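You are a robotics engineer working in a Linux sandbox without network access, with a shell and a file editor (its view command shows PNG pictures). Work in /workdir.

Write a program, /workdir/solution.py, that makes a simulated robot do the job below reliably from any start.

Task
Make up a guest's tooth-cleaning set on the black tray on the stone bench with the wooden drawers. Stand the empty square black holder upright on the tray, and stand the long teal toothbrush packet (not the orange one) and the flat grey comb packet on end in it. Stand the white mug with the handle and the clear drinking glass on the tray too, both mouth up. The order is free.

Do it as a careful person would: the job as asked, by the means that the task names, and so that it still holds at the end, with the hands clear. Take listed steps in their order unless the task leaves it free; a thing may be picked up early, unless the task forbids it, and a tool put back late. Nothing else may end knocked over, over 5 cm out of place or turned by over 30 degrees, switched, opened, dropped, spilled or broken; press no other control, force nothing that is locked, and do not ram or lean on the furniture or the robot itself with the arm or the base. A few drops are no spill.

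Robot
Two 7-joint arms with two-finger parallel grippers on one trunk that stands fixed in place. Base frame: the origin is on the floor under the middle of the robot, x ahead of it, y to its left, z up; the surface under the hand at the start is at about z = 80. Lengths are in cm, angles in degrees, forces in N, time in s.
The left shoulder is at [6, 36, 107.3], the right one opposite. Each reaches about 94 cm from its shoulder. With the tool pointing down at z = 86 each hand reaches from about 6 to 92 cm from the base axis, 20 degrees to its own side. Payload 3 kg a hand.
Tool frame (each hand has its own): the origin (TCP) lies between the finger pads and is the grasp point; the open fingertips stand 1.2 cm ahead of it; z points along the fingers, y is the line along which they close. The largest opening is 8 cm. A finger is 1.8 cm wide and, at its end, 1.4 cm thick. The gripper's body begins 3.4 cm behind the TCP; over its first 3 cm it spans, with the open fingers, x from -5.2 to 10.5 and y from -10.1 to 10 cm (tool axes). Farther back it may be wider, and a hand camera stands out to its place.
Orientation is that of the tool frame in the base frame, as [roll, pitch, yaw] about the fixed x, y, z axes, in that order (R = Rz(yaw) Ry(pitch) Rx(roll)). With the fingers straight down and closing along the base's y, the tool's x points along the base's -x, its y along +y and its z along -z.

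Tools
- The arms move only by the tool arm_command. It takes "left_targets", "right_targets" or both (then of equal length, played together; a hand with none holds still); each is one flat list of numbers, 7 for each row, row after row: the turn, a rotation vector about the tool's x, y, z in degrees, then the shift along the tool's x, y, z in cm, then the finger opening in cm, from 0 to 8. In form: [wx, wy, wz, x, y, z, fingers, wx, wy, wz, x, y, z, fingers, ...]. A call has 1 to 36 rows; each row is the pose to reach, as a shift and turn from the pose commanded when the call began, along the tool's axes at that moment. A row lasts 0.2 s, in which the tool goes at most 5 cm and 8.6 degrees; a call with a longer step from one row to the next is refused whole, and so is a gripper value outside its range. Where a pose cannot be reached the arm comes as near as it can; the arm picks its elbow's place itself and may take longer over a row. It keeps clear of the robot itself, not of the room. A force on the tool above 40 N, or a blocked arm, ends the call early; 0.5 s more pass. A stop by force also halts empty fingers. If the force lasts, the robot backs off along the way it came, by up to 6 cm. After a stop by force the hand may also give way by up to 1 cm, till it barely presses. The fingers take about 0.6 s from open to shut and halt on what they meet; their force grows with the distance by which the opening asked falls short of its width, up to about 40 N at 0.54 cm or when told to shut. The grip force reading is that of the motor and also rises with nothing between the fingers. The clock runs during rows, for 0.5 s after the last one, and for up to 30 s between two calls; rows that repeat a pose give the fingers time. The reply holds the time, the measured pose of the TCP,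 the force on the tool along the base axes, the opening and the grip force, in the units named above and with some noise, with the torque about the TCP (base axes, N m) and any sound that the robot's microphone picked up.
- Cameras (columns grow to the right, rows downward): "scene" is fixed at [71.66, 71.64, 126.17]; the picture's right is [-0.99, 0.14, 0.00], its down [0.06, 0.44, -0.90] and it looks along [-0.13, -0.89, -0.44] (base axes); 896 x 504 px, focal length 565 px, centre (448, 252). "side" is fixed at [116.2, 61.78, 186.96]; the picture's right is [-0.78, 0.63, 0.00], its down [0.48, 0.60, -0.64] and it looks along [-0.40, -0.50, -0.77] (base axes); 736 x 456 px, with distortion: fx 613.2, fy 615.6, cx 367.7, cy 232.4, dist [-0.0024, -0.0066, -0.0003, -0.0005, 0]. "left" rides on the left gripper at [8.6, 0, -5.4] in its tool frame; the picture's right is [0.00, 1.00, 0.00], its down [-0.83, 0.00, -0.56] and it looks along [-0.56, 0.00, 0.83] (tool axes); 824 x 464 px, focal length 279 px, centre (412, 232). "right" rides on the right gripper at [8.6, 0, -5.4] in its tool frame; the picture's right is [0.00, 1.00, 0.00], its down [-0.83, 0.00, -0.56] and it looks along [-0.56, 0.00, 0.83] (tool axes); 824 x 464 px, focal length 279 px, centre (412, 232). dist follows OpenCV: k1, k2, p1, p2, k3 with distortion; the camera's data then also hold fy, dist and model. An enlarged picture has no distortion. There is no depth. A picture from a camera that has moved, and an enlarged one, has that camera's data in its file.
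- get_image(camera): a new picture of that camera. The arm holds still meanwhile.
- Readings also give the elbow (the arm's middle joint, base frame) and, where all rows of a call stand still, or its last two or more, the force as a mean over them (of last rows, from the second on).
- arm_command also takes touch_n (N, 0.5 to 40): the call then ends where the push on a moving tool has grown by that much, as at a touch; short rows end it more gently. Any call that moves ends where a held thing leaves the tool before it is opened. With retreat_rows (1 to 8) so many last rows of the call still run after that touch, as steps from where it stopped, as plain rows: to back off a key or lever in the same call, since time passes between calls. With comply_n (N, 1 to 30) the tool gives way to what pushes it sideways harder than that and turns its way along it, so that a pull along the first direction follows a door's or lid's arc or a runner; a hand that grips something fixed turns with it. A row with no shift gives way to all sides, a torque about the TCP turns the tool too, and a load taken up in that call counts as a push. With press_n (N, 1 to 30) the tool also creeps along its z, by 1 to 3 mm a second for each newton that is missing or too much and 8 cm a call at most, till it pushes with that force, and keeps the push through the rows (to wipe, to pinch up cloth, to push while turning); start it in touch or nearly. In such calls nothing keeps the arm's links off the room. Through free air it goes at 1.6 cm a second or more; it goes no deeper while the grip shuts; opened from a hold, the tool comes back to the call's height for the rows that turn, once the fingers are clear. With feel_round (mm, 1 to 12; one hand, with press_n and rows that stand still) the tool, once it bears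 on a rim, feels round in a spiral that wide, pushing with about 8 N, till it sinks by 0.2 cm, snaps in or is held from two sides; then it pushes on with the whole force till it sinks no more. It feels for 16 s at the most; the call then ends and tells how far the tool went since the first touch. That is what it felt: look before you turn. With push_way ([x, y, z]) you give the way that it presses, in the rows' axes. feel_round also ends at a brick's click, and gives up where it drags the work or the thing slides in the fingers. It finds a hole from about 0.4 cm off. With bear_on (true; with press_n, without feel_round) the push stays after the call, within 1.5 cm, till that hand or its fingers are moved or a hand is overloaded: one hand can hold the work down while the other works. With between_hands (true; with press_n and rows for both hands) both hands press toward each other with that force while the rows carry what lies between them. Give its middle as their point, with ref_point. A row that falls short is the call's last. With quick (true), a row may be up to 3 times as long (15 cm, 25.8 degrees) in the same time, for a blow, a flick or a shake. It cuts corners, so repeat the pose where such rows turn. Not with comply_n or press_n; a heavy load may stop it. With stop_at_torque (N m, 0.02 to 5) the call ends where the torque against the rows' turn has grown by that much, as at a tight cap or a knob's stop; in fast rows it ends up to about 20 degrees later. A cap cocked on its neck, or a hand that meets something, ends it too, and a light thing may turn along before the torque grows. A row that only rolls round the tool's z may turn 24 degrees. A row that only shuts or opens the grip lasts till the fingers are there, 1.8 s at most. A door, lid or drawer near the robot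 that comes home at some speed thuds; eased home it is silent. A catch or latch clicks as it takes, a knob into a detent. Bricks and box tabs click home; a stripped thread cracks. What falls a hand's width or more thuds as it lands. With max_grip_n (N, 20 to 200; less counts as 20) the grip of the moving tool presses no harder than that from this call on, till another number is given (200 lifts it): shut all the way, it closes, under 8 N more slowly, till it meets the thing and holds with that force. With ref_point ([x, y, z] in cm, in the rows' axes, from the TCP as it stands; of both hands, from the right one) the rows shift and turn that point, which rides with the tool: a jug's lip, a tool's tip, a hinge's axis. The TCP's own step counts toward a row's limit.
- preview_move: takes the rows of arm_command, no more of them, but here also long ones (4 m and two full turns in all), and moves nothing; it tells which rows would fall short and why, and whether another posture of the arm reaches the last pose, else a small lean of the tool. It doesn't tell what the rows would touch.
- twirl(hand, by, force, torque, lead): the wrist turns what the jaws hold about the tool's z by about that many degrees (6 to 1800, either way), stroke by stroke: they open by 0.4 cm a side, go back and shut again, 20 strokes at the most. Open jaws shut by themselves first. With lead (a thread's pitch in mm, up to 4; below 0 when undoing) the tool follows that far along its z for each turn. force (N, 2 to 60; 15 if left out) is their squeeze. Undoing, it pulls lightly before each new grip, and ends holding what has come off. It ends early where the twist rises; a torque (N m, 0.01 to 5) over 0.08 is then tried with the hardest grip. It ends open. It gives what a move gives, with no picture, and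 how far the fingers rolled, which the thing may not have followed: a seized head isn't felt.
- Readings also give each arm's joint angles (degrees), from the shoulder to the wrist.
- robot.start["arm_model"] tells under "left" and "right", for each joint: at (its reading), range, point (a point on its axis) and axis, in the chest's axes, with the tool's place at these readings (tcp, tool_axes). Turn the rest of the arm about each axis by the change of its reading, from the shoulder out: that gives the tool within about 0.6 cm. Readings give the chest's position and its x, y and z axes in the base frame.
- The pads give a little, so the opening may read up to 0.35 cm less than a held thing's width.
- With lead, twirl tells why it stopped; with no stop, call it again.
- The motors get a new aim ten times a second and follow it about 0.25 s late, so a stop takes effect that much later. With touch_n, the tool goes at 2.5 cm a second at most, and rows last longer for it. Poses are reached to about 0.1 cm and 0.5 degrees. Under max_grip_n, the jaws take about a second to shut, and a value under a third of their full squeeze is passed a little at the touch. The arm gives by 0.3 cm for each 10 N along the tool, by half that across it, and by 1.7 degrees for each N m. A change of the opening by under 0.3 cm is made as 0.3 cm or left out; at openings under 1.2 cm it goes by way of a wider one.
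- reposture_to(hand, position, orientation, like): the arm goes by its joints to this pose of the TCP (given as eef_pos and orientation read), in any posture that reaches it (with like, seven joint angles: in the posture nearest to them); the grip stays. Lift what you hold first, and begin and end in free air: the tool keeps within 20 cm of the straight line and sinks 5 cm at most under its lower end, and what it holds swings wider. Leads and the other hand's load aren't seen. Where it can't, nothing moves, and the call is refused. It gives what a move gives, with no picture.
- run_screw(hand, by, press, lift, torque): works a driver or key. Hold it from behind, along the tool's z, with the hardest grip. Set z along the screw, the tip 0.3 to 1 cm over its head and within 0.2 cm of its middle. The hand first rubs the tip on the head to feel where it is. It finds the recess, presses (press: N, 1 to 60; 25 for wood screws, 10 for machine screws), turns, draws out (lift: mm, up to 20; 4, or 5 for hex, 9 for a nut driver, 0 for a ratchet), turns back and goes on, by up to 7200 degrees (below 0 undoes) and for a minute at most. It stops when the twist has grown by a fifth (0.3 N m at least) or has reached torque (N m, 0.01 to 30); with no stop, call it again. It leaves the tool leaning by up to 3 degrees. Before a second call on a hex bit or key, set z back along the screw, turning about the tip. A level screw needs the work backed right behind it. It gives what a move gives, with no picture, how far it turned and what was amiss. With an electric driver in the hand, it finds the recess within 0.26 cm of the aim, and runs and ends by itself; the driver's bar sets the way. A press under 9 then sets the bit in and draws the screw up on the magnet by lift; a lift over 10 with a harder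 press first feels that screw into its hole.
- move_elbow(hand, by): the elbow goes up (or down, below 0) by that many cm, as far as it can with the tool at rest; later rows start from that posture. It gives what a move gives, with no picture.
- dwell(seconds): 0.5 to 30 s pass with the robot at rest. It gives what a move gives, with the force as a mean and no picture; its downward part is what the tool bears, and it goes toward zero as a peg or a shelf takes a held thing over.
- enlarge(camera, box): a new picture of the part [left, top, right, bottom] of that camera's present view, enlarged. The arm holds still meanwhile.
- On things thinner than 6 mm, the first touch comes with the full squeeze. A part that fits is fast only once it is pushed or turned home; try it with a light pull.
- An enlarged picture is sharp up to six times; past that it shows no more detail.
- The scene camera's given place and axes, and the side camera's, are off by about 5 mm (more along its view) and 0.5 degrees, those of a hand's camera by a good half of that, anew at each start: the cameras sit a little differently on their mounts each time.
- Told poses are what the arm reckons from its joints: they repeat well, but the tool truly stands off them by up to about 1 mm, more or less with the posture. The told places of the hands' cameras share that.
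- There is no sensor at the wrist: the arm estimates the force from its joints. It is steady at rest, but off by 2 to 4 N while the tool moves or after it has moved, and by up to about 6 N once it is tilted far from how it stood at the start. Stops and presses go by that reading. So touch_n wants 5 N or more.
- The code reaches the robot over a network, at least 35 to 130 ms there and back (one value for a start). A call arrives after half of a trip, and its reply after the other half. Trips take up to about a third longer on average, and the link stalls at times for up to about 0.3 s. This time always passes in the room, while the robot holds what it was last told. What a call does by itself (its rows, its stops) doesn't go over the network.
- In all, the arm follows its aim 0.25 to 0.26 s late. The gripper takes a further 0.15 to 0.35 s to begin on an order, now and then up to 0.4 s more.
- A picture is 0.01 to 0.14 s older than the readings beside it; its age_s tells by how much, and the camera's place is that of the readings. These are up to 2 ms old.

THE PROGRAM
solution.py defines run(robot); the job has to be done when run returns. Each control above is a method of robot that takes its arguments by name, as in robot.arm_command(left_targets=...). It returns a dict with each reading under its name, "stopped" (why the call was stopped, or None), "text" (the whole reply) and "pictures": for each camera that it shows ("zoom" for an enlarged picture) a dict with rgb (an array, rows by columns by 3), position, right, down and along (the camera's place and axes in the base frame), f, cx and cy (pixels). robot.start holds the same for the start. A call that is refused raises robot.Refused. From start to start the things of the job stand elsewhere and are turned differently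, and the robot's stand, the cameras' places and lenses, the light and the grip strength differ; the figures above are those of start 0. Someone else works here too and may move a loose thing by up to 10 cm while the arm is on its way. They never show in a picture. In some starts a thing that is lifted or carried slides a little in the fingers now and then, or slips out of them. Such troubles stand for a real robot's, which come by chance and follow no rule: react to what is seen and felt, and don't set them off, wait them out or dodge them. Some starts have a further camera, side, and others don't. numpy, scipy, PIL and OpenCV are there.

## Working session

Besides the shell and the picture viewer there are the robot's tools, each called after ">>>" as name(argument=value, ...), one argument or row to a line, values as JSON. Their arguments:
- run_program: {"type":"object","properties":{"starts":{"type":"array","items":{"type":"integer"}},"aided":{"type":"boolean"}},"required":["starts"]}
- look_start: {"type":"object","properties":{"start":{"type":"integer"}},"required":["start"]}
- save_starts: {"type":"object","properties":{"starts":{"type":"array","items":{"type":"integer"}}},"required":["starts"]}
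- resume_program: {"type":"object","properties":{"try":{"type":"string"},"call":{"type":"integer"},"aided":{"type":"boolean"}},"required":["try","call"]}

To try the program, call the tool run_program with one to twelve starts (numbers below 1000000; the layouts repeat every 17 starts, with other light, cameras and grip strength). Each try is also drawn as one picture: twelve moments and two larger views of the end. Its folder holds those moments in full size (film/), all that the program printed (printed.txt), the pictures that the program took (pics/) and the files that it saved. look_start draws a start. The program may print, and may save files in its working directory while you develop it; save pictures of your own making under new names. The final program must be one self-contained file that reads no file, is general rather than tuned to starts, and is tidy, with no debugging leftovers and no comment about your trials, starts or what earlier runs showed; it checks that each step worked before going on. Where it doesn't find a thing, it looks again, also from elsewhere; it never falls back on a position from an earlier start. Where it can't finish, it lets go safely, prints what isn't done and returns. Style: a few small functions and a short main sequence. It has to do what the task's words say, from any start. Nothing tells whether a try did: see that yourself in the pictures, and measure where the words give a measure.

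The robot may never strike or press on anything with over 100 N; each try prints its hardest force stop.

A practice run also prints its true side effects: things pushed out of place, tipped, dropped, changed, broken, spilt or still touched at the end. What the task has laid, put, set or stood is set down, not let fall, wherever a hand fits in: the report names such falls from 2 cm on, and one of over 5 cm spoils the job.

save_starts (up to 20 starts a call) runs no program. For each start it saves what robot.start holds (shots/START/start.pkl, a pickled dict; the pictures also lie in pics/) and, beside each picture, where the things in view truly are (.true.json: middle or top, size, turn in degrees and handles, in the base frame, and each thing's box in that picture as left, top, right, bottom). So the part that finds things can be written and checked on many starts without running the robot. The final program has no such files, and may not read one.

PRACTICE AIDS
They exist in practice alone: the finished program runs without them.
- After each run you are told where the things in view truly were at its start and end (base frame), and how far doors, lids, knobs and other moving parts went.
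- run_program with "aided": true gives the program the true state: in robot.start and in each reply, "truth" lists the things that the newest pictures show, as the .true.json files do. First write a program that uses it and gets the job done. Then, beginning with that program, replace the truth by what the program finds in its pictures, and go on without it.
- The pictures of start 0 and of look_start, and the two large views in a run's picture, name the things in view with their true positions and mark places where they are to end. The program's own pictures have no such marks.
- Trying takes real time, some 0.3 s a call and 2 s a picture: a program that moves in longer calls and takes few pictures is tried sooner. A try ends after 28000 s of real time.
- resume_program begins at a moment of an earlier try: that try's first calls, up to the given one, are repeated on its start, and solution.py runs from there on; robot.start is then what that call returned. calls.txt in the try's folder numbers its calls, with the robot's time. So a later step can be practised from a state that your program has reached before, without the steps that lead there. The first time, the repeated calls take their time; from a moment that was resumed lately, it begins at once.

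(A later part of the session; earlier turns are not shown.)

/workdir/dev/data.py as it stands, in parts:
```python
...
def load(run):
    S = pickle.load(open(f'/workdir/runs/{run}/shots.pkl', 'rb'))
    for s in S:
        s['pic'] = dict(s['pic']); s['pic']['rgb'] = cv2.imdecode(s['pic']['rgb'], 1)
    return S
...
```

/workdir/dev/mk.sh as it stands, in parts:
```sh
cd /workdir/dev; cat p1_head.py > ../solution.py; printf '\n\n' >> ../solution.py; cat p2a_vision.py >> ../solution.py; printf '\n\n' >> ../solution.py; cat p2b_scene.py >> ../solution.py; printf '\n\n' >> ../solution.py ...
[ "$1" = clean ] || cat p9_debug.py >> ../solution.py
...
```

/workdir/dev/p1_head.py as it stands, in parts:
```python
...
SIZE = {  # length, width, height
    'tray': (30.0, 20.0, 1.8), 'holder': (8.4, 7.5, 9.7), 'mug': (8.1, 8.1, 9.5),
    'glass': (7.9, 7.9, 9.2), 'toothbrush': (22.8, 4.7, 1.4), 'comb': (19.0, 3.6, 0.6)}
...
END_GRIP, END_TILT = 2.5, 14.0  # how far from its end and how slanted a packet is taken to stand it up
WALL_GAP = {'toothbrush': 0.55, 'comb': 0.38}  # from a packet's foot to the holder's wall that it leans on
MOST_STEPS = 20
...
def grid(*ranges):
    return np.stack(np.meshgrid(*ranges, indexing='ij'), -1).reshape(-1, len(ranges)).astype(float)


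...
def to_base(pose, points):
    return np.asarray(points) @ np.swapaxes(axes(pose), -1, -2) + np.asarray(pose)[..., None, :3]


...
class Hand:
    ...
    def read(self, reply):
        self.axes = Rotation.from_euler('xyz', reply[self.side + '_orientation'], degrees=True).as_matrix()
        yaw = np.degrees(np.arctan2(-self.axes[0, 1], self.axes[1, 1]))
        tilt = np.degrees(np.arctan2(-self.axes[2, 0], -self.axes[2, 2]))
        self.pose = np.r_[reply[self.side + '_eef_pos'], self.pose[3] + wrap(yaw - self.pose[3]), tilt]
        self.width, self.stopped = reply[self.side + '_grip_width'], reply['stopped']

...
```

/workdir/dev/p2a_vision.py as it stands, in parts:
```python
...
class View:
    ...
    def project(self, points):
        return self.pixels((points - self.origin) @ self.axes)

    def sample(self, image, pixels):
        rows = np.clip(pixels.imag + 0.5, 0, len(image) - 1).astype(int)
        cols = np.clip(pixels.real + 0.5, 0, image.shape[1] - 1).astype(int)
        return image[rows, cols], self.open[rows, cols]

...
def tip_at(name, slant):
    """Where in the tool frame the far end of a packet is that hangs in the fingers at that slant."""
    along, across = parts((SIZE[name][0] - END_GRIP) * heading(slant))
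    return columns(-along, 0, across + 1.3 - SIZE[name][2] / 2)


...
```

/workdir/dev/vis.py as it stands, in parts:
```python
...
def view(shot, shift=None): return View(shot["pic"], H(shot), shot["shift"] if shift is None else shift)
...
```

```bash
cd /workdir/dev; cat p3_plan.py; cat p9_debug.py
```

```text
# ---------------------------------------------------------------- planning

def wall_grasps(place, name):
    """Poses that pinch a vessel's wall from above, each with a merit."""
    length, width, height = SIZE[name]
    around = {'holder': np.arange(0, 360, 90), 'mug': np.arange(45, 316, 15), 'glass': np.arange(0, 360, 15)}[name]
    around, flip, tilt = grid(around, np.arange(-810, 811, 180), [0, 12, -12, 24, -24, 36, -36]).T
    radius = np.where(around % 180 == 0, length, width) / 2 - WALL[name] / 2
    slant, yaw = np.radians(abs(tilt)), place[3] + around + flip
    depth = np.minimum(1.4, 3.4 / np.cos(slant) - 4.3 * np.tan(slant) - 0.4)
    points = to_base(place, columns(*(radius * heading(around).T), height / 2 - depth))
    return columns(*points.T, yaw, tilt - lean(place, yaw)), -abs(tilt) / 10 - abs(lean(place, yaw + 90)) / 2


def edge_grasps(place, name, offsets, tilt):
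    """Poses that take a flat packet by its long edges, low or, beside a thinner thing, high up."""
    height = SIZE[name][2]
    offset, flip, lift = grid(offsets, np.arange(-720, 721, 180), [0.15, 0.7] if height > 1 else [0.15]).T
    x, y = (place[:2] + offset[:, None] * heading(place[3] + flip)).T
    tip = 1.2 * np.cos(np.radians(tilt)) + 0.9 * np.sin(np.radians(tilt))
    poses = columns(x, y, place[2] - height / 2 + lift + tip, place[3] + flip, tilt)
    return poses, -abs(offset) / 8 - lift


def opening_for(name):
    return SIZE[name][1] + 1.6 if name in PACKETS else PINCH_OPENING


def pose_merit(scene, name, side, poses):
    """Room and reach that the open hand has at these poses; minus infinity where they are too little."""
    body = scene.gap(to_base(poses, hand_points()), name)
    tips = scene.gap(to_base(poses, hand_points(opening_for(name))), name)
    reach = np.minimum(spare_reach(side, poses), spare_reach(side, raised(poses, 9)))
    merit = np.minimum(body, 3) / 2 + np.minimum(tips, 1.2) * 2 + np.minimum(reach, 3) / 3 - abs(poses[..., 3]) / 200
    return np.where((body > 0.6) & (tips > 0.2) & (reach > 0), merit + scene.variety(name, merit.shape), -np.inf)


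def best_first(options, merits, count):
    order = np.argsort(-merits)[:count]
    return options[order[np.isfinite(merits[order])]], merits[order[np.isfinite(merits[order])]]


def find_route(scene, name, side, grasp, start, goal, height):
    """The shortest clear way, as places of the thing, at that height over the bench; or None."""
    count = 300
    ends = np.array([start, goal])
    ends[:, 2], ends[:, 4:] = BENCH + height + SIZE[name][2] / 2, 0
    share = np.sort(RNG.uniform(size=(count, 2, 1)), axis=1)
    detour = RNG.normal(size=(count, 2, 6)) * np.linspace(0, 1, count)[:, None, None] * (12, 12, 0, 30, 0, 0)
    ways = np.tile(ends[[0, 0, 1, 1]], (count, 1, 1))
    ways[:, 1:3] = ends[0] + share * (ends[1] - ends[0]) + detour
    places = sampled(ways, 12)
    poses = carried(grasp, start, places)
    room = scene.gap(np.concatenate([to_base(places, footprint(name)), to_base(poses, hand_points())], -2), name)
    from_ends = norm((places[..., None, :4] - ends[:, :4]) * (1, 1, 0, 0.1))
    wanted = np.minimum(2.0, (room[0, [0, -1]] - 0.3 + 0.15 * from_ends).min(-1))
    over_bench = places[..., 0] >= min(scene.front + 6, *ends[:, 0]) - 0.01
    clear = ((room >= wanted) & over_bench & (spare_reach(side, poses) > -0.5)).all(1)
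    lengths = norm(np.diff(ways[..., :4], axis=1) * (1, 1, 0, 0.1)).sum(1)
    return ways[clear][lengths[clear].argmin()] if clear.any() else None


def plan_carry(scene, name, side, goals, goal_merits, height):
    """A grasp, a goal and the way between them for that hand; or None."""
    start = scene.places[name]
    offsets = np.linspace(-1, 1, 13) * (SIZE[name][0] / 2 - 2)
    grasps, merits = wall_grasps(start, name) if name in VESSELS else edge_grasps(start, name, offsets, 0)
    grasps, merits = best_first(grasps, merits + pose_merit(scene, name, side, grasps), 80)
    if not len(grasps) or not len(goals):
        return None
    period = 360 if name == 'mug' else 180
    goals = np.concatenate([goals + (0, 0, 0, turn, 0, 0) for turn in np.arange(-720, 721, period)])
    merit = np.resize(goal_merits, len(goals)) - abs(goals[:, 3] - start[3]) / 90
    goals, merit = best_first(goals, merit, 120)
    merit = merit + merits[:, None] + pose_merit(scene, name, side, carried(grasps[:, None], start, goals))
    pairs, _ = best_first(grid(range(len(grasps)), range(len(goals))).astype(int), merit.ravel(), 30)
    for i, j in pairs[::6]:
        way = find_route(scene, name, side, grasps[i], start, goals[j], height)
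        if way is not None:
            return grasps[i], way, goals[j]
    return None


def tip_poses(tip, targets):
    """Hand poses that bring a held packet's tip (tool frame) to targets (x, y, z, yaw, tilt)."""
    poses = np.array(targets, float)
    poses[..., :3] -= axes(poses) @ tip
    return poses


def insertion(scene, name, yaw, slant):
    """Hand poses that hold a packet upright: over the holder, inside it, by its wall, and on its floor.

    The first packet goes to the wall away from the hand and the second to the near one.
    """
    holder, upright = scene.places['holder'], slant - 90
    inside = SIZE['holder'][int(abs(wrap(yaw - holder[3], 180)) > 45)] / 2 - WALL['holder'] - SIZE[name][2] / 2
    side = 1 if scene.standing else -1
    middle, by_wall = holder[:2] + side * np.array([[inside - 1.6], [inside - WALL_GAP[name]]]) * heading(yaw)
    leaning = upright - side * np.degrees(0.6 * WALL_GAP[name] / SIZE['holder'][2])
    floor = holder[2] - SIZE['holder'][2] / 2 + WALL['holder']
    return tip_poses(tip_at(name, slant), [
        (*middle, floor + 11.5, yaw, upright), (*middle, floor + 6.5, yaw, upright),
        (*by_wall, floor + 3, yaw, leaning), (*by_wall, floor, yaw, leaning)])


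def arm_gap(scene, poses, skip):
    """Room round the gripper's body and the wrist behind it."""
    wrist = poses[..., :3] - WRIST * axes(poses)[..., 2]
    inward = SHOULDER['right'] - wrist
    wrist = raised(wrist + 7 * inward / norm(inward)[..., None], -11)
    under_wrist = wrist[..., None, :] + grid([-5, 0, 5], [-5, 0, 5], [0])
    return scene.gap(np.concatenate([to_base(poses, hand_points()), under_wrist], -2), skip)


def insertion_merit(scene, name, yaw):
    poses = insertion(scene, name, yaw, END_TILT)
    reach, room = spare_reach('right', poses).min(), arm_gap(scene, poses, name).min()
    across = abs(wrap(yaw - scene.places['holder'][3], 180)) > 45
    return min(reach, 4) / 2 + min(room, 3) + across - abs(yaw - 120) / 30 if reach > -0.5 and room > 0 else -np.inf


def insertion_yaw(scene):
    """From which side of the holder the right hand comes with the packets."""
    yaws = 120 + wrap(scene.places['holder'][3] - 120, 90) + np.array([0, -90, 90])
    return max(yaws, key=lambda yaw: insertion_merit(scene, 'toothbrush', yaw))


def swing_spots(scene, name, yaw):
    """Targets for an upright packet's tip, with merits: over bare bench, with the holder in the camera's view."""
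    away, bearing, askew = grid([14, 19, 24, 29], np.arange(50, 171, 15), [0, 30]).T
    x, y = (scene.places['holder'][:2] + away[:, None] * heading(bearing)).T
    spots = columns(x, y, BENCH + 3, bearing + askew, END_TILT - 90)
    bare = scene.bare_room(spots[:, None, :3], name)
    merits = np.minimum(bare, 10) - abs(away - 20) / 5 - abs(spots[:, 3] - yaw) / 15 + scene.variety(name, len(spots))
    return spots[bare > 3], merits[bare > 3]


def plan_standing(scene, name, place):
    """A grasp at the packet's end, the way to swing it upright and the way on to the holder; or None."""
    length, yaw = SIZE[name][0], insertion_yaw(scene)
    grasps, merits = edge_grasps(place, name, [END_GRIP - length / 2], END_TILT)
    merits = merits + pose_merit(scene, name, 'right', grasps) - abs(grasps[:, 3] - yaw) / 60
    spots, spot_merits = swing_spots(scene, name, yaw)
    entry = insertion(scene, name, yaw, END_TILT)[0] + np.r_[3 * heading(yaw), 0, 0, 0]
    for grasp in best_first(grasps, merits, 3 if len(spots) else 0)[0]:
        end = np.r_[place[:2] + length / 2 * heading(grasp[3]), place[2]]
        tip = (end - grasp[:3]) @ axes(grasp)
        swings = tip_poses(tip, lines(np.r_[raised(end, 3), grasp[3:]], spots, 12))
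        approaches = lines(raised(swings[:, -1], entry[2] - swings[0, -1, 2]), entry, 6)
        packet = to_base(swings, np.linspace(0, 1, 5)[:, None] * tip) - (0, 0, 1)
        room = np.minimum(scene.gap(packet, name) - 2, arm_gap(scene, swings, name)).min(1)
        reach = spare_reach('right', np.hstack([swings, approaches])).min(1)
        merit = spot_merits + np.minimum(room, 2) + np.minimum(reach, 3) - norm(spots[:, :2] - end[:2]) / 20
        usable = (room > 0.3) & (reach > -0.5)
        if usable.any():
            best = np.where(usable, merit, -np.inf).argmax()
            return grasp, swings[best], approaches[best]
    return None


def relay_spots(scene, name):
    """Bare places on the bench from which the right hand can do the rest, with their merits."""
    start = scene.places[name]
    yaws = np.arange(0, 180, 30) if name in PACKETS else [start[3]]
    spots = resting(name, *grid(np.arange(6, 30, 2) + scene.front, np.arange(-30, 24, 2), yaws).T)
    room, away = scene.bare_room(to_base(spots, footprint(name)), name), norm(spots[:, :2] - start[:2])
    too_far = np.maximum(norm(spots[:, :2] - SHOULDER['right'][:2]) - 70, 0)
    merits = np.minimum(room, 7) / 2 - too_far / 4 - away / 40
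    spots, merits = best_first(spots, np.where((room > 2.5) & (away > 3), merits, -np.inf), 150)
    if name in PACKETS:
        usable = list(islice((i for i, spot in enumerate(spots) if plan_standing(scene, name, spot)), 10))
        return spots[usable], merits[usable]
    return spots[:30], merits[:30]


def choose_slots(scene):
    """Zigzag places on the tray (in its frame): the holder nearest to the packets, no cup over the edge."""
    tray = scene.places['tray']

    def merit(slots):
        xy = tray[:2] + turned(slots, tray[3])
        return xy[0, 1] - 0.5 * xy[0, 0] - 3 * max(0, scene.front + 3 - xy[:, 0].min())

    slots = max((SLOTS * mirror for mirror in product((1, -1), repeat=2)), key=merit)
    nearer, farther = sorted(CUPS, key=lambda cup: norm(scene.places.get(cup, tray)[:2] - tray[:2]))
    return {nearer: slots[2], farther: slots[1], 'holder': slots[0]}


def slot_goals(scene, name):
    """The vessel's slot with every turn that keeps it inside the tray and off the others' slots."""
    tray = scene.places['tray']
    yaws = np.arange(0, 360, 10)
    goals = resting(name, *(tray[:2] + turned(scene.slots[name], tray[3])), yaws, TRAY_FLOOR)
    rim = turned(to_base(goals, footprint(name))[..., :2] - tray[:2], -tray[3])
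    inside = (np.array(SIZE['tray'][:2]) / 2 - 1 - abs(rim)).min((1, 2))
    others = np.array([slot for other, slot in scene.slots.items() if other != name])
    apart = norm(rim[:, :, None] - others).min((1, 2)) - 4.5
    merits = np.minimum(inside, 1.2) * 3 + np.minimum(apart, 2)
    if name == 'holder':
        merits -= abs(wrap(yaws - 30, 180)) / 40 + abs(wrap(yaws - 30, 90)) / 20
    return best_first(goals, np.where((inside > 0.3) & (apart > 0.5), merits, -np.inf), len(goals))


# ---------------------------------------------------------------- the steps

def take(scene, hand, name, grasp):
    """Come down on the thing, watching that it stays where it was, and shut the fingers on it."""
    hand.opening = opening_for(name)
    if not hand.travel(raised(grasp, 9 if name in VESSELS else 12)):
        return False
    place = scene.seen_again(hand.look(), name)
    if place is None:
        return False
    grasp, scene.places[name] = carried(grasp, scene.places[name], place), place
    close_by = grasp + np.r_[4.5 * axes(place)[:, 2], 0, 0]
    if not hand.move(close_by) or scene.seen_again(hand.look(), name) is None or hand.lower(grasp) > 0.5:
        return False
    hand.grip(0)
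    return hand.holding() and abs(hand.width - (WALL[name] if name in VESSELS else SIZE[name][1])) < 0.6


def put_back(hand, poses):
    """Take what the hand still holds back along the poses and set it down at the first."""
    if hand.holding():
        hand.move(*poses[max(1, norm(poses - hand.pose).argmin()):0:-1], step=2.0, turn=5)
    if hand.holding():
        hand.lower(poses[0])


def carry(scene, hand, name, grasp, way, goal):
    """Pick the thing up, carry it low along the way and set it down at the goal."""
    if take(scene, hand, name, grasp):
        grasp, start = hand.pose, scene.places[name]
        way[0, [0, 1, 3]] = start[[0, 1, 3]]
        poses = carried(grasp, start, way)
        arrived = hand.move(poses[0], step=1.0) and hand.move(*poses[1:], step=2.0, turn=5)
        if arrived and outside('tray', scene.places['tray'], goal) < 0:
            arrived = scene.seen_again(hand.look(), 'tray', doubt=0.12) is not None
        if arrived and hand.lower(raised(carried(grasp, start, goal), -0.2)) < 3.2:
            scene.places[name] = goal
        else:
            put_back(hand, np.vstack([grasp, sampled(poses, 4)]))
    hand.let_go(opening_for(name))


def insert(scene, hand, name):
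    """Lower the hanging packet into the holder, allowing for how it has turned in the fingers."""
    yaw, slant = insertion_yaw(scene), END_TILT
    for _ in range(4):
        if not hand.holding() or not hand.move(insertion(scene, name, yaw, slant)[0], step=2.0):
            return False
        seen = hanging_slant(hand.look(), hand, name)
        if seen is not None and abs(seen - slant) < 2:
            over, inside, leaning, down = insertion(scene, name, yaw, seen)
            if hand.move(over) and hand.lower(inside, step=0.5) < 0.6:
                hand.move(leaning, step=0.3, turn=1.5, touch_n=8)
                if hand.lower(raised(down, -0.3)) < 3:
                    return True
            hand.move(raised(hand.pose, over[2] - hand.pose[2]), step=1.5)
        slant = END_TILT if seen is None else seen
    return False


def stand_packet(scene, hand, name, grasp, swing, approach):
    """Take the packet by one end, swing it upright and stand it in the holder; gives a view of it there."""
    if take(scene, hand, name, grasp):
        poses = np.vstack([hand.pose, raised(hand.pose, 3), swing[1:], approach])
        if (hand.move(poses[1], step=1.0) and hand.move(*swing[1:], step=3.0)
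                and scene.seen_again(hand.look(), 'holder', doubt=0.08) is not None
                and hand.move(*approach, step=3.0) and insert(scene, hand, name)):
            hand.grip(opening_for(name))
            hand.move(hand.pose - np.r_[6 * hand.axes[:, 2], 0, 0], step=1.5)
            return hand.look()
        put_back(hand, poses)
    hand.let_go(opening_for(name))
    return None


def plan_step(scene, hands, names):
    """A step that finishes one of these things or brings it nearer, as a function and its arguments."""
    for height, name in product(CARRY_HEIGHTS, [name for name in names if name in scene.places]):
        if name in PACKETS:
            plan = plan_standing(scene, name, scene.places[name])
        else:
            plan = plan_carry(scene, name, 'right', *slot_goals(scene, name), height)
        if plan:
            return stand_packet if name in PACKETS else carry, hands['right'], name, plan
        spots = relay_spots(scene, name)
        for side in ('left', 'right'):
            plan = plan_carry(scene, name, side, *spots, height)
            if plan:
                return carry, hands[side], name, plan
    return None


def next_step(scene, hands):
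    """The vessels come first, each to its slot so that there is room for all; then the packets."""
    left, step = scene.left_to_do(), None
    if 'tray' in scene.places and set(left) & set(VESSELS):
        scene.slots = scene.slots or choose_slots(scene)
        step = plan_step(scene, hands, [name for name in scene.slots if name in left or scene.off_slot(name)])
    if not step and 'holder' not in left:
        step = plan_step(scene, hands, [name for name in left if name in PACKETS])
    return step


def make_up_set(scene, hands):
    scene.survey()
    for _ in range(MOST_STEPS):
        step = next_step(scene, hands)
        if not step:
            break
        action, hand, name, plan = step
        scene.attempts[name] += 1
        hands['left' if hand.side == 'right' else 'right'].park()
        scene.survey(action(scene, hand, name, *plan))


def run(robot):
    hands = {side: Hand(robot, side) for side in SHOULDER}
    scene = Scene(hands)
    try:
        make_up_set(scene, hands)
        for hand in hands.values():
            hand.park()
    except robot.Refused as reason:
        print('A move was refused:', reason)
        for hand in hands.values():
            if hand.holding():
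                hand.lower(np.r_[hand.pose[:2], BENCH, hand.pose[3:]])
                hand.let_go(hand.width + 2)
    print('Not done: ' + ', '.join(scene.left_to_do()) if scene.left_to_do() else 'The set is made up.')

import pickle, time
NAMES = {'amenity holder': 'holder', 'amenity tray': 'tray', 'toothbrush packet': 'toothbrush', 'comb packet': 'comb', 'tooth mug': 'mug', 'tumbler': 'glass'}
LOG = open('log.txt', 'w'); SHOTS = []; TRUE = {}; RAW = {}; TAG = ['']; FRESH = set()
np.set_printoptions(precision=2, suppress=True, linewidth=200)
def log(*a): print(*a, file=LOG, flush=True)
def note(reply):
    seen = set()
    for t in reply.get('truth', []):
        n = NAMES.get(t['name'])
        if n and 'centre' in t:
            if n == 'toothbrush' and t['centre'][0] > 92: continue
            c, yaw = np.array(t['centre']), t['yaw']
            if n == 'mug': c[:2] -= 1.9 * heading(yaw)
            if n in ('tray', 'toothbrush', 'comb'): yaw += 90
            TRUE[n] = np.r_[c, yaw, 0, 0]; RAW[n] = t; seen.add(n)
    return seen
_move, _next, _take, _find, _again, _slant, _lower, _survey, _run, _cs = Hand.move, next_step, take, Scene.find_all, Scene.seen_again, hanging_slant, Hand.lower, Scene.survey, run, camera_shift
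def _look(self):
    import sys
    r = self.robot.get_image(camera=self.side); seen = note(r); FRESH.update(seen)
    pic = dict(r['pictures'][self.side]); pic['rgb'] = cv2.imencode('.png', pic['rgb'])[1]
    f = sys._getframe(1)
    SHOTS.append(dict(pic=pic, tag=f.f_code.co_name + ' ' + str(f.f_locals.get('name', '')), side=self.side, pose=self.pose, width=self.width, seen=seen, places=dict(TRUE), raw=dict(RAW), shift=self.camera_shift))
    return View(r['pictures'][self.side], self, self.camera_shift)
def _m(self, *way, **k):
    ok = _move(self, *way, **k)
    if not ok and 'as much as was asked' not in str(self.stopped): log('   move failed', self.side, self.pose.round(2), np.array(way[-1]).round(1), str(self.stopped)[:90], self.info)
    return ok
def _c(self, rows, **k):
    r = self.robot.arm_command(**{self.side + '_targets': np.ravel(rows).tolist()}, **k)
    self.time = r['time_s']
    if r['stopped'] and 'as much as was asked' not in str(r['stopped']) and 'left the tool' not in str(r['stopped']): log('   STOP', self.side, r['time_s'], r[self.side + '_eef_pos'], r[self.side + '_force'], np.array(rows).reshape(-1, 7)[-1], k, str(r['stopped'])[:200])
    self.info = [l[:150] for l in r['text'].split('\n') if not l.startswith(('left_', 'right_', 'chest', 'time')) and 'joints allow' not in l and 'stopped in' not in l]
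    self.read(r)
def next_step(scene, hands):
    t = time.time(); m = _next(scene, hands)
    if m: log('STEP', m[0].__name__, m[1].side, m[2], 'grasp', m[3][0].round(1), 'goal', (m[3][2] if m[0] is carry else m[3][1][-1]).round(1)[:5], 'z', m[3][1].ravel()[2].round(1), f'{time.time()-t:.1f}s')
    else: log('NO PLAN' if scene.left_to_do() else 'DONE', scene.left_to_do())
    return m
def take(scene, hand, name, grasp):
    ok = _take(scene, hand, name, grasp)
    log('   take', ok, hand.width, hand.time)
    return ok
def _f(self, views, known):
    t = time.time(); _find(self, views, known); o = []
    for n in SIZE:
        if n not in self.places: o.append(n[:2] + ' MISSING'); continue
        p = self.places[n]; th = model(n, True) if n in self.standing else model(n)
        s = f"{n[:2]}{'*' * (n in self.standing)} {match(views, th, p[None], 1)[0]:.2f}"
        if n in VESSELS and p[4:].any(): s += f" LEAN {norm(p[4:]):.0f}"
        if n in TRUE:
            d = norm(p[:2] - TRUE[n][:2]); e = abs(wrap(p[3] - TRUE[n][3], 360 if n == 'mug' else 180)) * (n != 'glass' and n not in self.standing)
            s += f" {d:.1f}/{e:.0f}" + (' BAD' if d > (2 if n in self.standing else 1) or e > 20 else '') + (f" tilt {RAW[n]['tilt']}" if RAW[n]['tilt'] > 2 else '')
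        else: s += f" {p[[0, 1, 3]].round(1)}"
        o.append(s)
    log('survey', len(SHOTS), self.front, self.end, ' | '.join(o), f'{time.time()-t:.1f}s')
SCORES = []; _refine = refine
def refine(*a):
    r = _refine(*a); SCORES.append(r[1].max()); return r
def _a(self, view, name, **k):
    del SCORES[:]; p = _again(self, view, name, **k); self.dbg = SCORES[::-1]
    log('   again', len(SHOTS) - 1, name, np.array(self.dbg), 'MOVED' if p is None else (p - TRUE[name])[:2] if name in TRUE else '')
    return p
def hanging_slant(view, hand, name):
    s = _slant(view, hand, name); log('   slant', len(SHOTS) - 1, s, RAW.get(name, {}).get('tilt'), hand.pose[4].round(1)); return s
def _l(self, pose, **k):
    r = _lower(self, pose, **k); log('   lower', round(r, 2)); return r
def camera_shift(hand, picture):
    s = _cs(hand, picture); log('shift', hand.side, s); return s
def run(robot):
    try: _run(robot)
    finally: pickle.dump(SHOTS, open('shots.pkl', 'wb'))
Hand.move, Hand.command, Hand.look, Hand.lower, Scene.find_all, Scene.seen_again = _m, _c, _look, _l, _f, _a
```

```bash
cd /workdir/dev; cat ev_slant.py; echo ----; cat t3.py; echo ----; cat harness.py; echo ---; cat vis.py; echo ---; cat brief.sh; echo; cat mshow.py; ls ../runs
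```

```text
exec(open('/workdir/dev/vis.py').read())
import os
F='/workdir/dev/slant_shots.pkl'; D=pickle.load(open(F,'rb')) if os.path.exists(F) else {}
for run in runs('01[4-9]','02','03'):
    if run in D or not os.path.exists(f'/workdir/runs/{run}/shots.pkl'): continue
    S=pickle.load(open(f'/workdir/runs/{run}/shots.pkl','rb')); D[run]=[(i,s) for i,s in enumerate(S) if s['tag'].startswith('insert') and s['tag'].split()[1] in s['seen']]
pickle.dump(D,open(F,'wb'))
R=[]
for run,L in D.items():
    for i,s in L:
        s=dict(s); s['pic']=dict(s['pic'],rgb=cv2.imdecode(s['pic']['rgb'],1)); n=s['tag'].split()[1]
        e=hanging_slant(view(s),H(s),n); rel=(s['places'][n][:3]-s['pose'][:3])@axes(s['pose']); d=s['raw'][n]['tilt']-90
        c=np.degrees(np.arctan2(rel[2]-1.3+SIZE[n][2]/2,-rel[0])); t=min((90+s['pose'][4]+d,90+s['pose'][4]-d),key=lambda t:abs(t-c))
        tip=rel+SIZE[n][0]/2*np.array([-np.cos(np.radians(t)),0,np.sin(np.radians(t))])
        if e is None or abs(e-t)>2: print(run,i,n,e,round(t,1),rel)
        if e is not None: R.append((n=='comb',t,e-t,*(tip_at(n,e)-tip)))
R=np.array(R)
for c in (0,1):
    for lo,hi in ((0,16),(16,40)):
        r=R[(R[:,0]==c)&(R[:,1]>=lo)&(R[:,1]<hi)]; print(c,lo,len(r),'mean',r[:,2:].mean(0),'sd',r[:,2:].std(0))
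----
exec(open('/workdir/dev/vis.py').read()); exec(open('/workdir/dev/p3_plan.py').read())
S=load('019_start136'); sc=Scene({}); g=surveys(S)[-1]; sc.find_all([view(S[i]) for i in g],{}); print(sc.places, sc.front)
name='holder'; start=sc.places[name]
for side in SHOULDER:
    G,m=wall_grasps(start,name); body=sc.gap(to_base(G,hand_points()),name); tips=sc.gap(to_base(G,hand_points(3.0)),name); reach=np.minimum(spare_reach(side,G),spare_reach(side,raised(G,9)))
    o=np.argsort(-np.minimum(np.minimum(body-.6,tips-.2),reach))[:5]; print(side); print(np.c_[G,body,tips,reach][o])
sp,m=relay_spots(sc,name); print(len(sp),sp[:3])
print(plan_carry(sc,name,'left',sp,m,4.3))
----
"""Offline planner test: ideal execution on true layouts and random ones."""
import sys, json, time, glob, pickle
exec(''.join(open(f'/workdir/dev/{p}.py').read() + '\n' for p in ('p1_head', 'p2a_vision', 'p2b_scene', 'p3_plan')))
NAMES = {'amenity holder': 'holder', 'amenity tray': 'tray', 'toothbrush packet': 'toothbrush', 'comb packet': 'comb', 'tooth mug': 'mug', 'tumbler': 'glass'}
class H:
    def __init__(s, side): s.side = side
def layout(k):
    sc = Scene({})
    for f in glob.glob(f'/workdir/shots/{k}/pics/*.true.json'):
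        d = json.load(open(f))
        for t in d if isinstance(d, list) else d.get('things', []):
            n = NAMES.get(t['name'])
            if n and 'centre' in t and not (n == 'toothbrush' and t['centre'][0] > 92):
                c, yaw = np.array(t['centre']), t['yaw']
                if n == 'mug': c[:2] -= 1.9 * heading(yaw)
                sc.places[n] = np.r_[c, yaw + 90 * (n in ('tray', 'toothbrush', 'comb')), 0, 0]
    sc.front = 58 if sc.places['toothbrush'][0] > 71 else 53
    sc.end = 5 * round((sc.places['toothbrush'][1] - 24) / 5) + 24 - 85
    x, y = sc.cells[..., 0], sc.cells[..., 1]
    back = (x >= sc.front + 31) & ((y > sc.end + 38) | (x >= sc.front + 42))
    sc.to_back_row = ndimage.distance_transform_edt(~back) - 0.5
    sc.to_other = ndimage.distance_transform_edt(~(back | (x <= sc.front) | (y <= sc.end))) - 0.5
    return sc
def shuffle(sc, rng, amount):
    for name in rng.permutation(list(sc.places))[:amount]:
        old = sc.places[name]
        for _ in range(200):
            p = old.copy(); p[:2] += rng.uniform(3, 10) * heading(rng.uniform(0, 360)); p[3] += rng.uniform(-180, 180) * (amount > 1)
            pts = to_base(p, footprint(name))
            room = np.min([d for d, top in sc.distances(pts, name)] + [sc.look_up(sc.to_back_row, pts)])
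            edge = pts[:, 0].min() - sc.front if name != 'tray' else p[0] - sc.front - 10
            if room > 1.2 and edge > 0 and p[1] > sc.end + 9: sc.places[name] = p; break
def play(sc):
    hands = {s: H(s) for s in SHOULDER}; seq = []
    for _ in range(14):
        if not sc.left_to_do(): return True, seq
        move = next_step(sc, hands)
        if not move: return False, seq + ['NO ' + ','.join(sc.left_to_do())]
        step, hand, name, plan = move; sc.attempts[name] += 1
        if step is carry: sc.places[name] = plan[2]; seq.append(f'{name[:2]}{hand.side[0].upper()}' + ('^' if plan[1][0, 2] - SIZE[name][2] / 2 > 86 else ''))
        else:
            yaw = insertion_yaw(sc)
            sc.places[name] = np.r_[sc.places['holder'][:2] + 3 * heading(yaw) * (1 if sc.standing else -1), 92, 0, -90, 0]; sc.standing.add(name); seq.append(f'{name[:2]}!{plan[1][-1][3]:.0f}>{yaw:.0f}')
    return False, seq
if __name__ == '__main__':
    amount, count = int(sys.argv[1]), int(sys.argv[2])
    bad = 0; t = time.time()
    for i in range(count):
        sc = layout(i % 17); shuffle(sc, np.random.default_rng(i), amount)
        ok, seq = play(sc)
        bad += not ok
        if not ok or amount == 0: print(i, ok, ' '.join(seq), {n[:2]: p[[0, 1, 3]].round().astype(int).tolist() for n, p in sc.places.items()} if not ok else '', flush=True)
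    print('bad', bad, 'of', count, f'{(time.time() - t) / count:.1f}s each')
---
import sys, os, time; sys.path.insert(0, '/workdir/dev')
from data import *
exec(''.join(open(f'/workdir/dev/{p}.py').read() + '\n' for p in ('p1_head', 'p2a_vision', 'p2b_scene')))
np.set_printoptions(precision=2, suppress=True, linewidth=200)
class H:
    def __init__(s, shot, shift=np.zeros(3)): s.pose, s.width, s.axes, s.camera_shift = shot['pose'], shot['width'], axes(shot['pose']), shift
def view(shot, shift=None): return View(shot["pic"], H(shot), shot["shift"] if shift is None else shift)
def cal(S): return S[0]['shift'] if 'shift' in S[0] else camera_shift(H(S[0]), S[0]['pic'])
def runs(*pats): return sorted(os.path.basename(r) for p in pats for r in glob.glob('/workdir/runs/' + p + '*'))
def surveys(S, n=5):
    out = []
    for i, s in enumerate(S):
        if s['tag'].startswith('survey') and (i == 0 or not S[i - 1]['tag'].startswith('survey')):
            out.append(list(range(i - (i > 0 and S[i - 1]['tag'].startswith('stand') and S[i - 1]['pose'][4] < -50 and S[i-1]['width'] > SIZE[S[i-1]['tag'].split()[1]][1] + 1), i + n)))
    return out
---
#!/bin/sh
for d in /workdir/runs/$1*; do echo "== $(basename $d) steps $(grep -c STEP $d/log.txt) $(tail -1 $d/log.txt | cut -c1-60) $(grep survey $d/log.txt | tail -1 | grep -o 'tilt [0-9]*' | tr '\n' ' ')"; grep -E 'take False|NO PLAN|move failed|MOVED|MISSING|BAD|slant|lower ([1-9]|0\.[7-9])' $d/log.txt | grep -v -E 'slant [0-9]+ 1[2-5]\.' | head -${3:-8} | cut -c1-${2:-190}; done

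import pickle,cv2,numpy as np,sys,glob
L=[];C={}
for a in sys.argv[1:]:
    run,i=a.split(':'); f=glob.glob(f'/workdir/runs/{run}*/shots.pkl')[0]
    S=C.setdefault(f,None) or pickle.load(open(f,'rb')); C[f]=S
    im=cv2.imdecode(S[int(i)]['pic']['rgb'],1)[...,::-1].copy(); im=cv2.resize(im,(800,450),interpolation=cv2.INTER_AREA); cv2.putText(im,a,(5,20),0,.6,(0,255,255),1); L.append(im)
while len(L)%2: L.append(L[0]*0)
cv2.imwrite('/tmp/v.png',np.vstack([np.hstack(L[i:i+2]) for i in range(0,len(L),2)]))
002_start3
003_start3
004_start0
004_start1
004_start2
004_start4
004_start5
004_start6
004_start7
004_start8
005_start17
005_start19
005_start29
006_start17
006_start19
006_start29
007_start19
008_start19
009_start19
010_start19
011_start19
012_start34
012_start35
012_start36
012_start37
012_start38
012_start39
012_start40
012_start41
012_start42
013_start29
013_start41
013_start42
014_start43
014_start44
014_start45
014_start46
014_start47
014_start48
014_start49
014_start50
014_start51
014_start52
014_start53
014_start54
015_start55
015_start56
015_start57
015_start58
015_start59
015_start60
015_start61
015_start62
015_start63
015_start64
015_start65
015_start66
016_start100
016_start101
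016_start102
016_start103
016_start104
016_start105
016_start106
016_start107
016_start108
016_start109
016_start110
016_start111
017_start112
017_start113
017_start114
017_start115
017_start116
017_start117
017_start118
017_start119
017_start120
017_start121
018_start122
018_start123
018_start124
018_start125
018_start126
018_start127
018_start128
018_start129
018_start60
018_start63
019_start130
019_start131
019_start132
019_start133
019_start134
019_start135
019_start136
019_start137
019_start138
019_start139
```

```bash
cd /workdir/dev; export OMP_NUM_THREADS=1; mkdir -p old19; cp p*.py old19/
python - <<'E'
import re
s=open('p1_head.py').read()
s=s.replace("""WALL_GAP = {'toothbrush': 0.55, 'comb': 0.38}  # from a packet's foot to the holder's wall that it leans on""","""WALL_GAP, WALL_LEAN = 0.5, 2.0  # a packet is let go this near to the holder's wall and leaning towards it""")
open('p1_head.py','w').write(s)
s=open('p3_plan.py').read()
s=s.replace("inside - WALL_GAP[name]","inside - WALL_GAP").replace("leaning = upright - side * np.degrees(0.6 * WALL_GAP[name] / SIZE['holder'][2])","leaning = upright - side * WALL_LEAN")
open('p3_plan.py','w').write(s)
E
python ev_slant.py
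cat > t4.py <<'E'
exec(open('/workdir/dev/vis.py').read())
D=pickle.load(open('slant_shots.pkl','rb'))
for run,i in [a.split(':') for a in sys.argv[1:]]:
    s=dict(dict(D[run])[int(i)]); s['pic']=dict(s['pic'],rgb=cv2.imdecode(s['pic']['rgb'],1)); name=s['tag'].split()[1]; v=view(s)
    slants = END_TILT + np.arange(-12, 26, 0.25)
    strips = tip_at(name, slants)[:, None] + grid([0], np.linspace(-0.35, 0.35, 15), [-0.35]) * SIZE[name]
    colours, _ = v.sample(v.colours, v.project(to_base(s['pose'], strips)))
    print(run,i,name); print(np.c_[slants,colours.mean(1),colours.std(1)][::4])
E

```

```text
014_start46 32 toothbrush 16.0 14.0 [-8.34  0.06  3.53]
014_start49 39 toothbrush 16.0 14.0 [-8.27  0.1   3.13]
014_start49 40 toothbrush 15.75 17.9 [-8.27  0.03  3.11]
014_start54 49 comb 16.0 13.9 [-6.74 -0.04  2.93]
015_start58 50 comb 16.0 13.9 [-6.77 -0.13  2.97]
015_start58 51 comb 15.75 17.9 [-6.71 -0.08  2.95]
015_start63 44 toothbrush 18.5 20.6 [-8.34  0.04  4.02]
016_start100 39 toothbrush 21.75 24.5 [-8.03  0.03  4.11]
016_start109 57 comb 16.0 13.9 [-6.55  0.06  2.99]
016_start109 58 comb 16.0 18.3 [-6.53  0.04  2.93]
017_start112 71 comb 16.5 14.4 [-6.53  0.09  3.07]
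017_start121 57 comb 17.5 20.2 [-6.21  0.07  3.77]
017_start121 58 comb None 20.4 [-6.18  0.05  3.75]
017_start121 59 comb 16.75 21.0 [-6.22  0.03  3.79]
018_start127 49 comb 15.75 13.7 [-6.78 -0.08  2.98]
018_start128 49 comb 16.0 13.8 [-6.86 -0.06  2.89]
019_start130 56 comb 19.0 17.0 [-6.56 -0.04  3.4 ]
019_start139 50 comb 4.25 22.9 [-6.51 -0.02  4.1 ]
019_start139 51 comb None 23.3 [-6.61 -0.04  4.01]
019_start139 52 comb 5.5 23.2 [-6.55  0.04  4.02]
0 0 50 mean [ 0.3   0.03 -0.05 -0.21] sd [0.84 0.3  0.09 0.25]
0 16 37 mean [-0.42 -0.   -0.01 -0.43] sd [1.1  0.26 0.06 0.29]
1 0 53 mean [1.15 0.05 0.03 0.1 ] sd [0.61 0.2  0.07 0.17]
1 16 37 mean [-1.03 -0.14 -0.01 -0.45] sd [4.31 0.35 0.05 1.22]
```

```bash
cd /workdir/dev; export OMP_NUM_THREADS=1; python t4.py 019_start139:50 017_start121:58 ; python mshow.py 019_start139:50 017_start121:58 017_start121:59 016_start109:58
```

```text
019_start139 50 comb
[[ 2.   -2.31  0.02  0.17  0.07  0.04  0.06]
 [ 3.   -2.31  0.02  0.17  0.07  0.04  0.06]
 [ 4.   -2.27  0.02  0.16  0.07  0.04  0.06]
 [ 5.   -0.89 -0.11 -0.05  0.02  0.01  0.02]
 [ 6.   -1.22 -0.12 -0.09  0.05  0.02  0.02]
 [ 7.   -1.49 -0.11 -0.03  0.29  0.02  0.03]
 [ 8.   -1.41 -0.09  0.04  0.51  0.03  0.07]
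 [ 9.   -1.5  -0.06  0.02  0.48  0.04  0.05]
 [10.   -1.62 -0.02  0.02  0.42  0.05  0.03]
 [11.   -1.8  -0.02  0.03  0.31  0.04  0.03]
 [12.   -2.07  0.    0.06  0.07  0.04  0.05]
 [13.   -2.09  0.    0.07  0.07  0.05  0.03]
 [14.   -2.1   0.02  0.07  0.06  0.03  0.03]
 [15.   -2.12  0.02  0.07  0.04  0.03  0.03]
 [16.   -2.14  0.01  0.09  0.06  0.03  0.03]
 [17.   -2.16  0.02  0.12  0.07  0.04  0.02]
 [18.   -2.23  0.02  0.17  0.07  0.03  0.03]
 [19.   -2.29  0.06  0.19  0.04  0.03  0.02]
 [20.   -2.16  0.15  0.16  0.07  0.07  0.04]
 [21.   -1.93  0.33  0.11  0.2   0.14  0.04]
 [22.   -1.72  0.49  0.1   0.17  0.12  0.05]
 [23.   -1.42  0.65  0.1   0.08  0.1   0.05]
 [24.   -0.99  0.61  0.09  0.07  0.1   0.06]
 [25.   -0.78  0.3   0.03  0.05  0.07  0.05]
 [26.   -0.69  0.08 -0.03  0.04  0.05  0.04]
 [27.   -0.89  0.07 -0.09  0.21  0.14  0.04]
 [28.   -0.91  0.05 -0.12  0.4   0.14  0.02]
 [29.   -0.64  0.04 -0.09  0.41  0.12  0.04]
 [30.   -0.64  0.06 -0.11  0.4   0.11  0.05]
 [31.   -0.49  0.02 -0.08  0.24  0.04  0.04]
 [32.   -0.12 -0.02 -0.02  0.04  0.01  0.01]
 [33.   -0.08 -0.03 -0.03  0.01  0.01  0.  ]
 [34.   -0.08 -0.03 -0.03  0.04  0.01  0.01]
 [35.   -0.05 -0.04 -0.04  0.04  0.01  0.  ]
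 [36.    0.02 -0.04 -0.04  0.03  0.    0.01]
 [37.    0.04 -0.05 -0.03  0.01  0.01  0.01]
 [38.    0.03 -0.05 -0.03  0.02  0.01  0.01]
 [39.    0.01 -0.04 -0.03  0.01  0.01  0.  ]]
017_start121 58 comb
[[ 2.   -1.77 -0.01  0.06  0.25  0.02  0.01]
 [ 3.   -1.76 -0.01  0.06  0.25  0.02  0.01]
 [ 4.   -1.76 -0.01  0.06  0.25  0.02  0.01]
 [ 5.   -1.78 -0.01  0.04  0.23  0.02  0.02]
 [ 6.   -1.86 -0.01  0.04  0.24  0.01  0.03]
 [ 7.   -1.9  -0.    0.04  0.27  0.02  0.03]
 [ 8.   -1.44 -0.02 -0.    0.09  0.02  0.02]
 [ 9.   -2.12 -0.03 -0.06  0.05  0.02  0.03]
 [10.   -2.5   0.11  0.11  0.06  0.03  0.03]
 [11.   -2.57  0.09  0.13  0.06  0.06  0.04]
 [12.   -2.48  0.08  0.1   0.05  0.06  0.03]
 [13.   -2.47  0.11  0.08  0.06  0.03  0.03]
 [14.   -2.41  0.09  0.08  0.14  0.04  0.04]
 [15.   -2.25  0.08  0.07  0.29  0.04  0.04]
 [16.   -2.23  0.09  0.05  0.29  0.05  0.04]
 [17.   -2.2   0.1   0.01  0.25  0.05  0.04]
 [18.   -2.22  0.09  0.    0.25  0.04  0.06]
 [19.   -2.22  0.06  0.03  0.27  0.05  0.05]
 [20.   -2.15  0.1   0.06  0.27  0.05  0.04]
 [21.   -1.96  0.36  0.15  0.44  0.12  0.03]
 [22.   -1.58  0.42  0.11  0.35  0.13  0.04]
 [23.   -1.12  0.09 -0.01  0.1   0.02  0.01]
 [24.   -1.23  0.07 -0.05  0.37  0.03  0.04]
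 [25.   -1.32  0.07 -0.06  0.48  0.04  0.04]
 [26.   -1.31  0.05 -0.07  0.44  0.03  0.04]
 [27.   -1.41  0.02 -0.08  0.28  0.02  0.03]
 [28.   -1.2   0.02 -0.05  0.14  0.01  0.04]
 [29.   -0.97  0.02 -0.03  0.14  0.01  0.02]
 [30.   -0.85  0.02 -0.02  0.14  0.02  0.02]
 [31.   -0.7   0.03 -0.01  0.15  0.02  0.01]
 [32.   -0.6   0.03  0.    0.14  0.02  0.01]
 [33.   -0.52  0.03  0.01  0.11  0.01  0.01]
 [34.   -0.47  0.04  0.01  0.07  0.01  0.01]
 [35.   -0.46  0.04  0.02  0.03  0.01  0.  ]
 [36.   -0.47  0.04  0.01  0.03  0.01  0.  ]
 [37.   -0.49  0.04  0.02  0.02  0.01  0.  ]
 [38.   -0.5   0.04  0.02  0.03  0.01  0.01]
 [39.   -0.49  0.05  0.02  0.02  0.01  0.01]]
```

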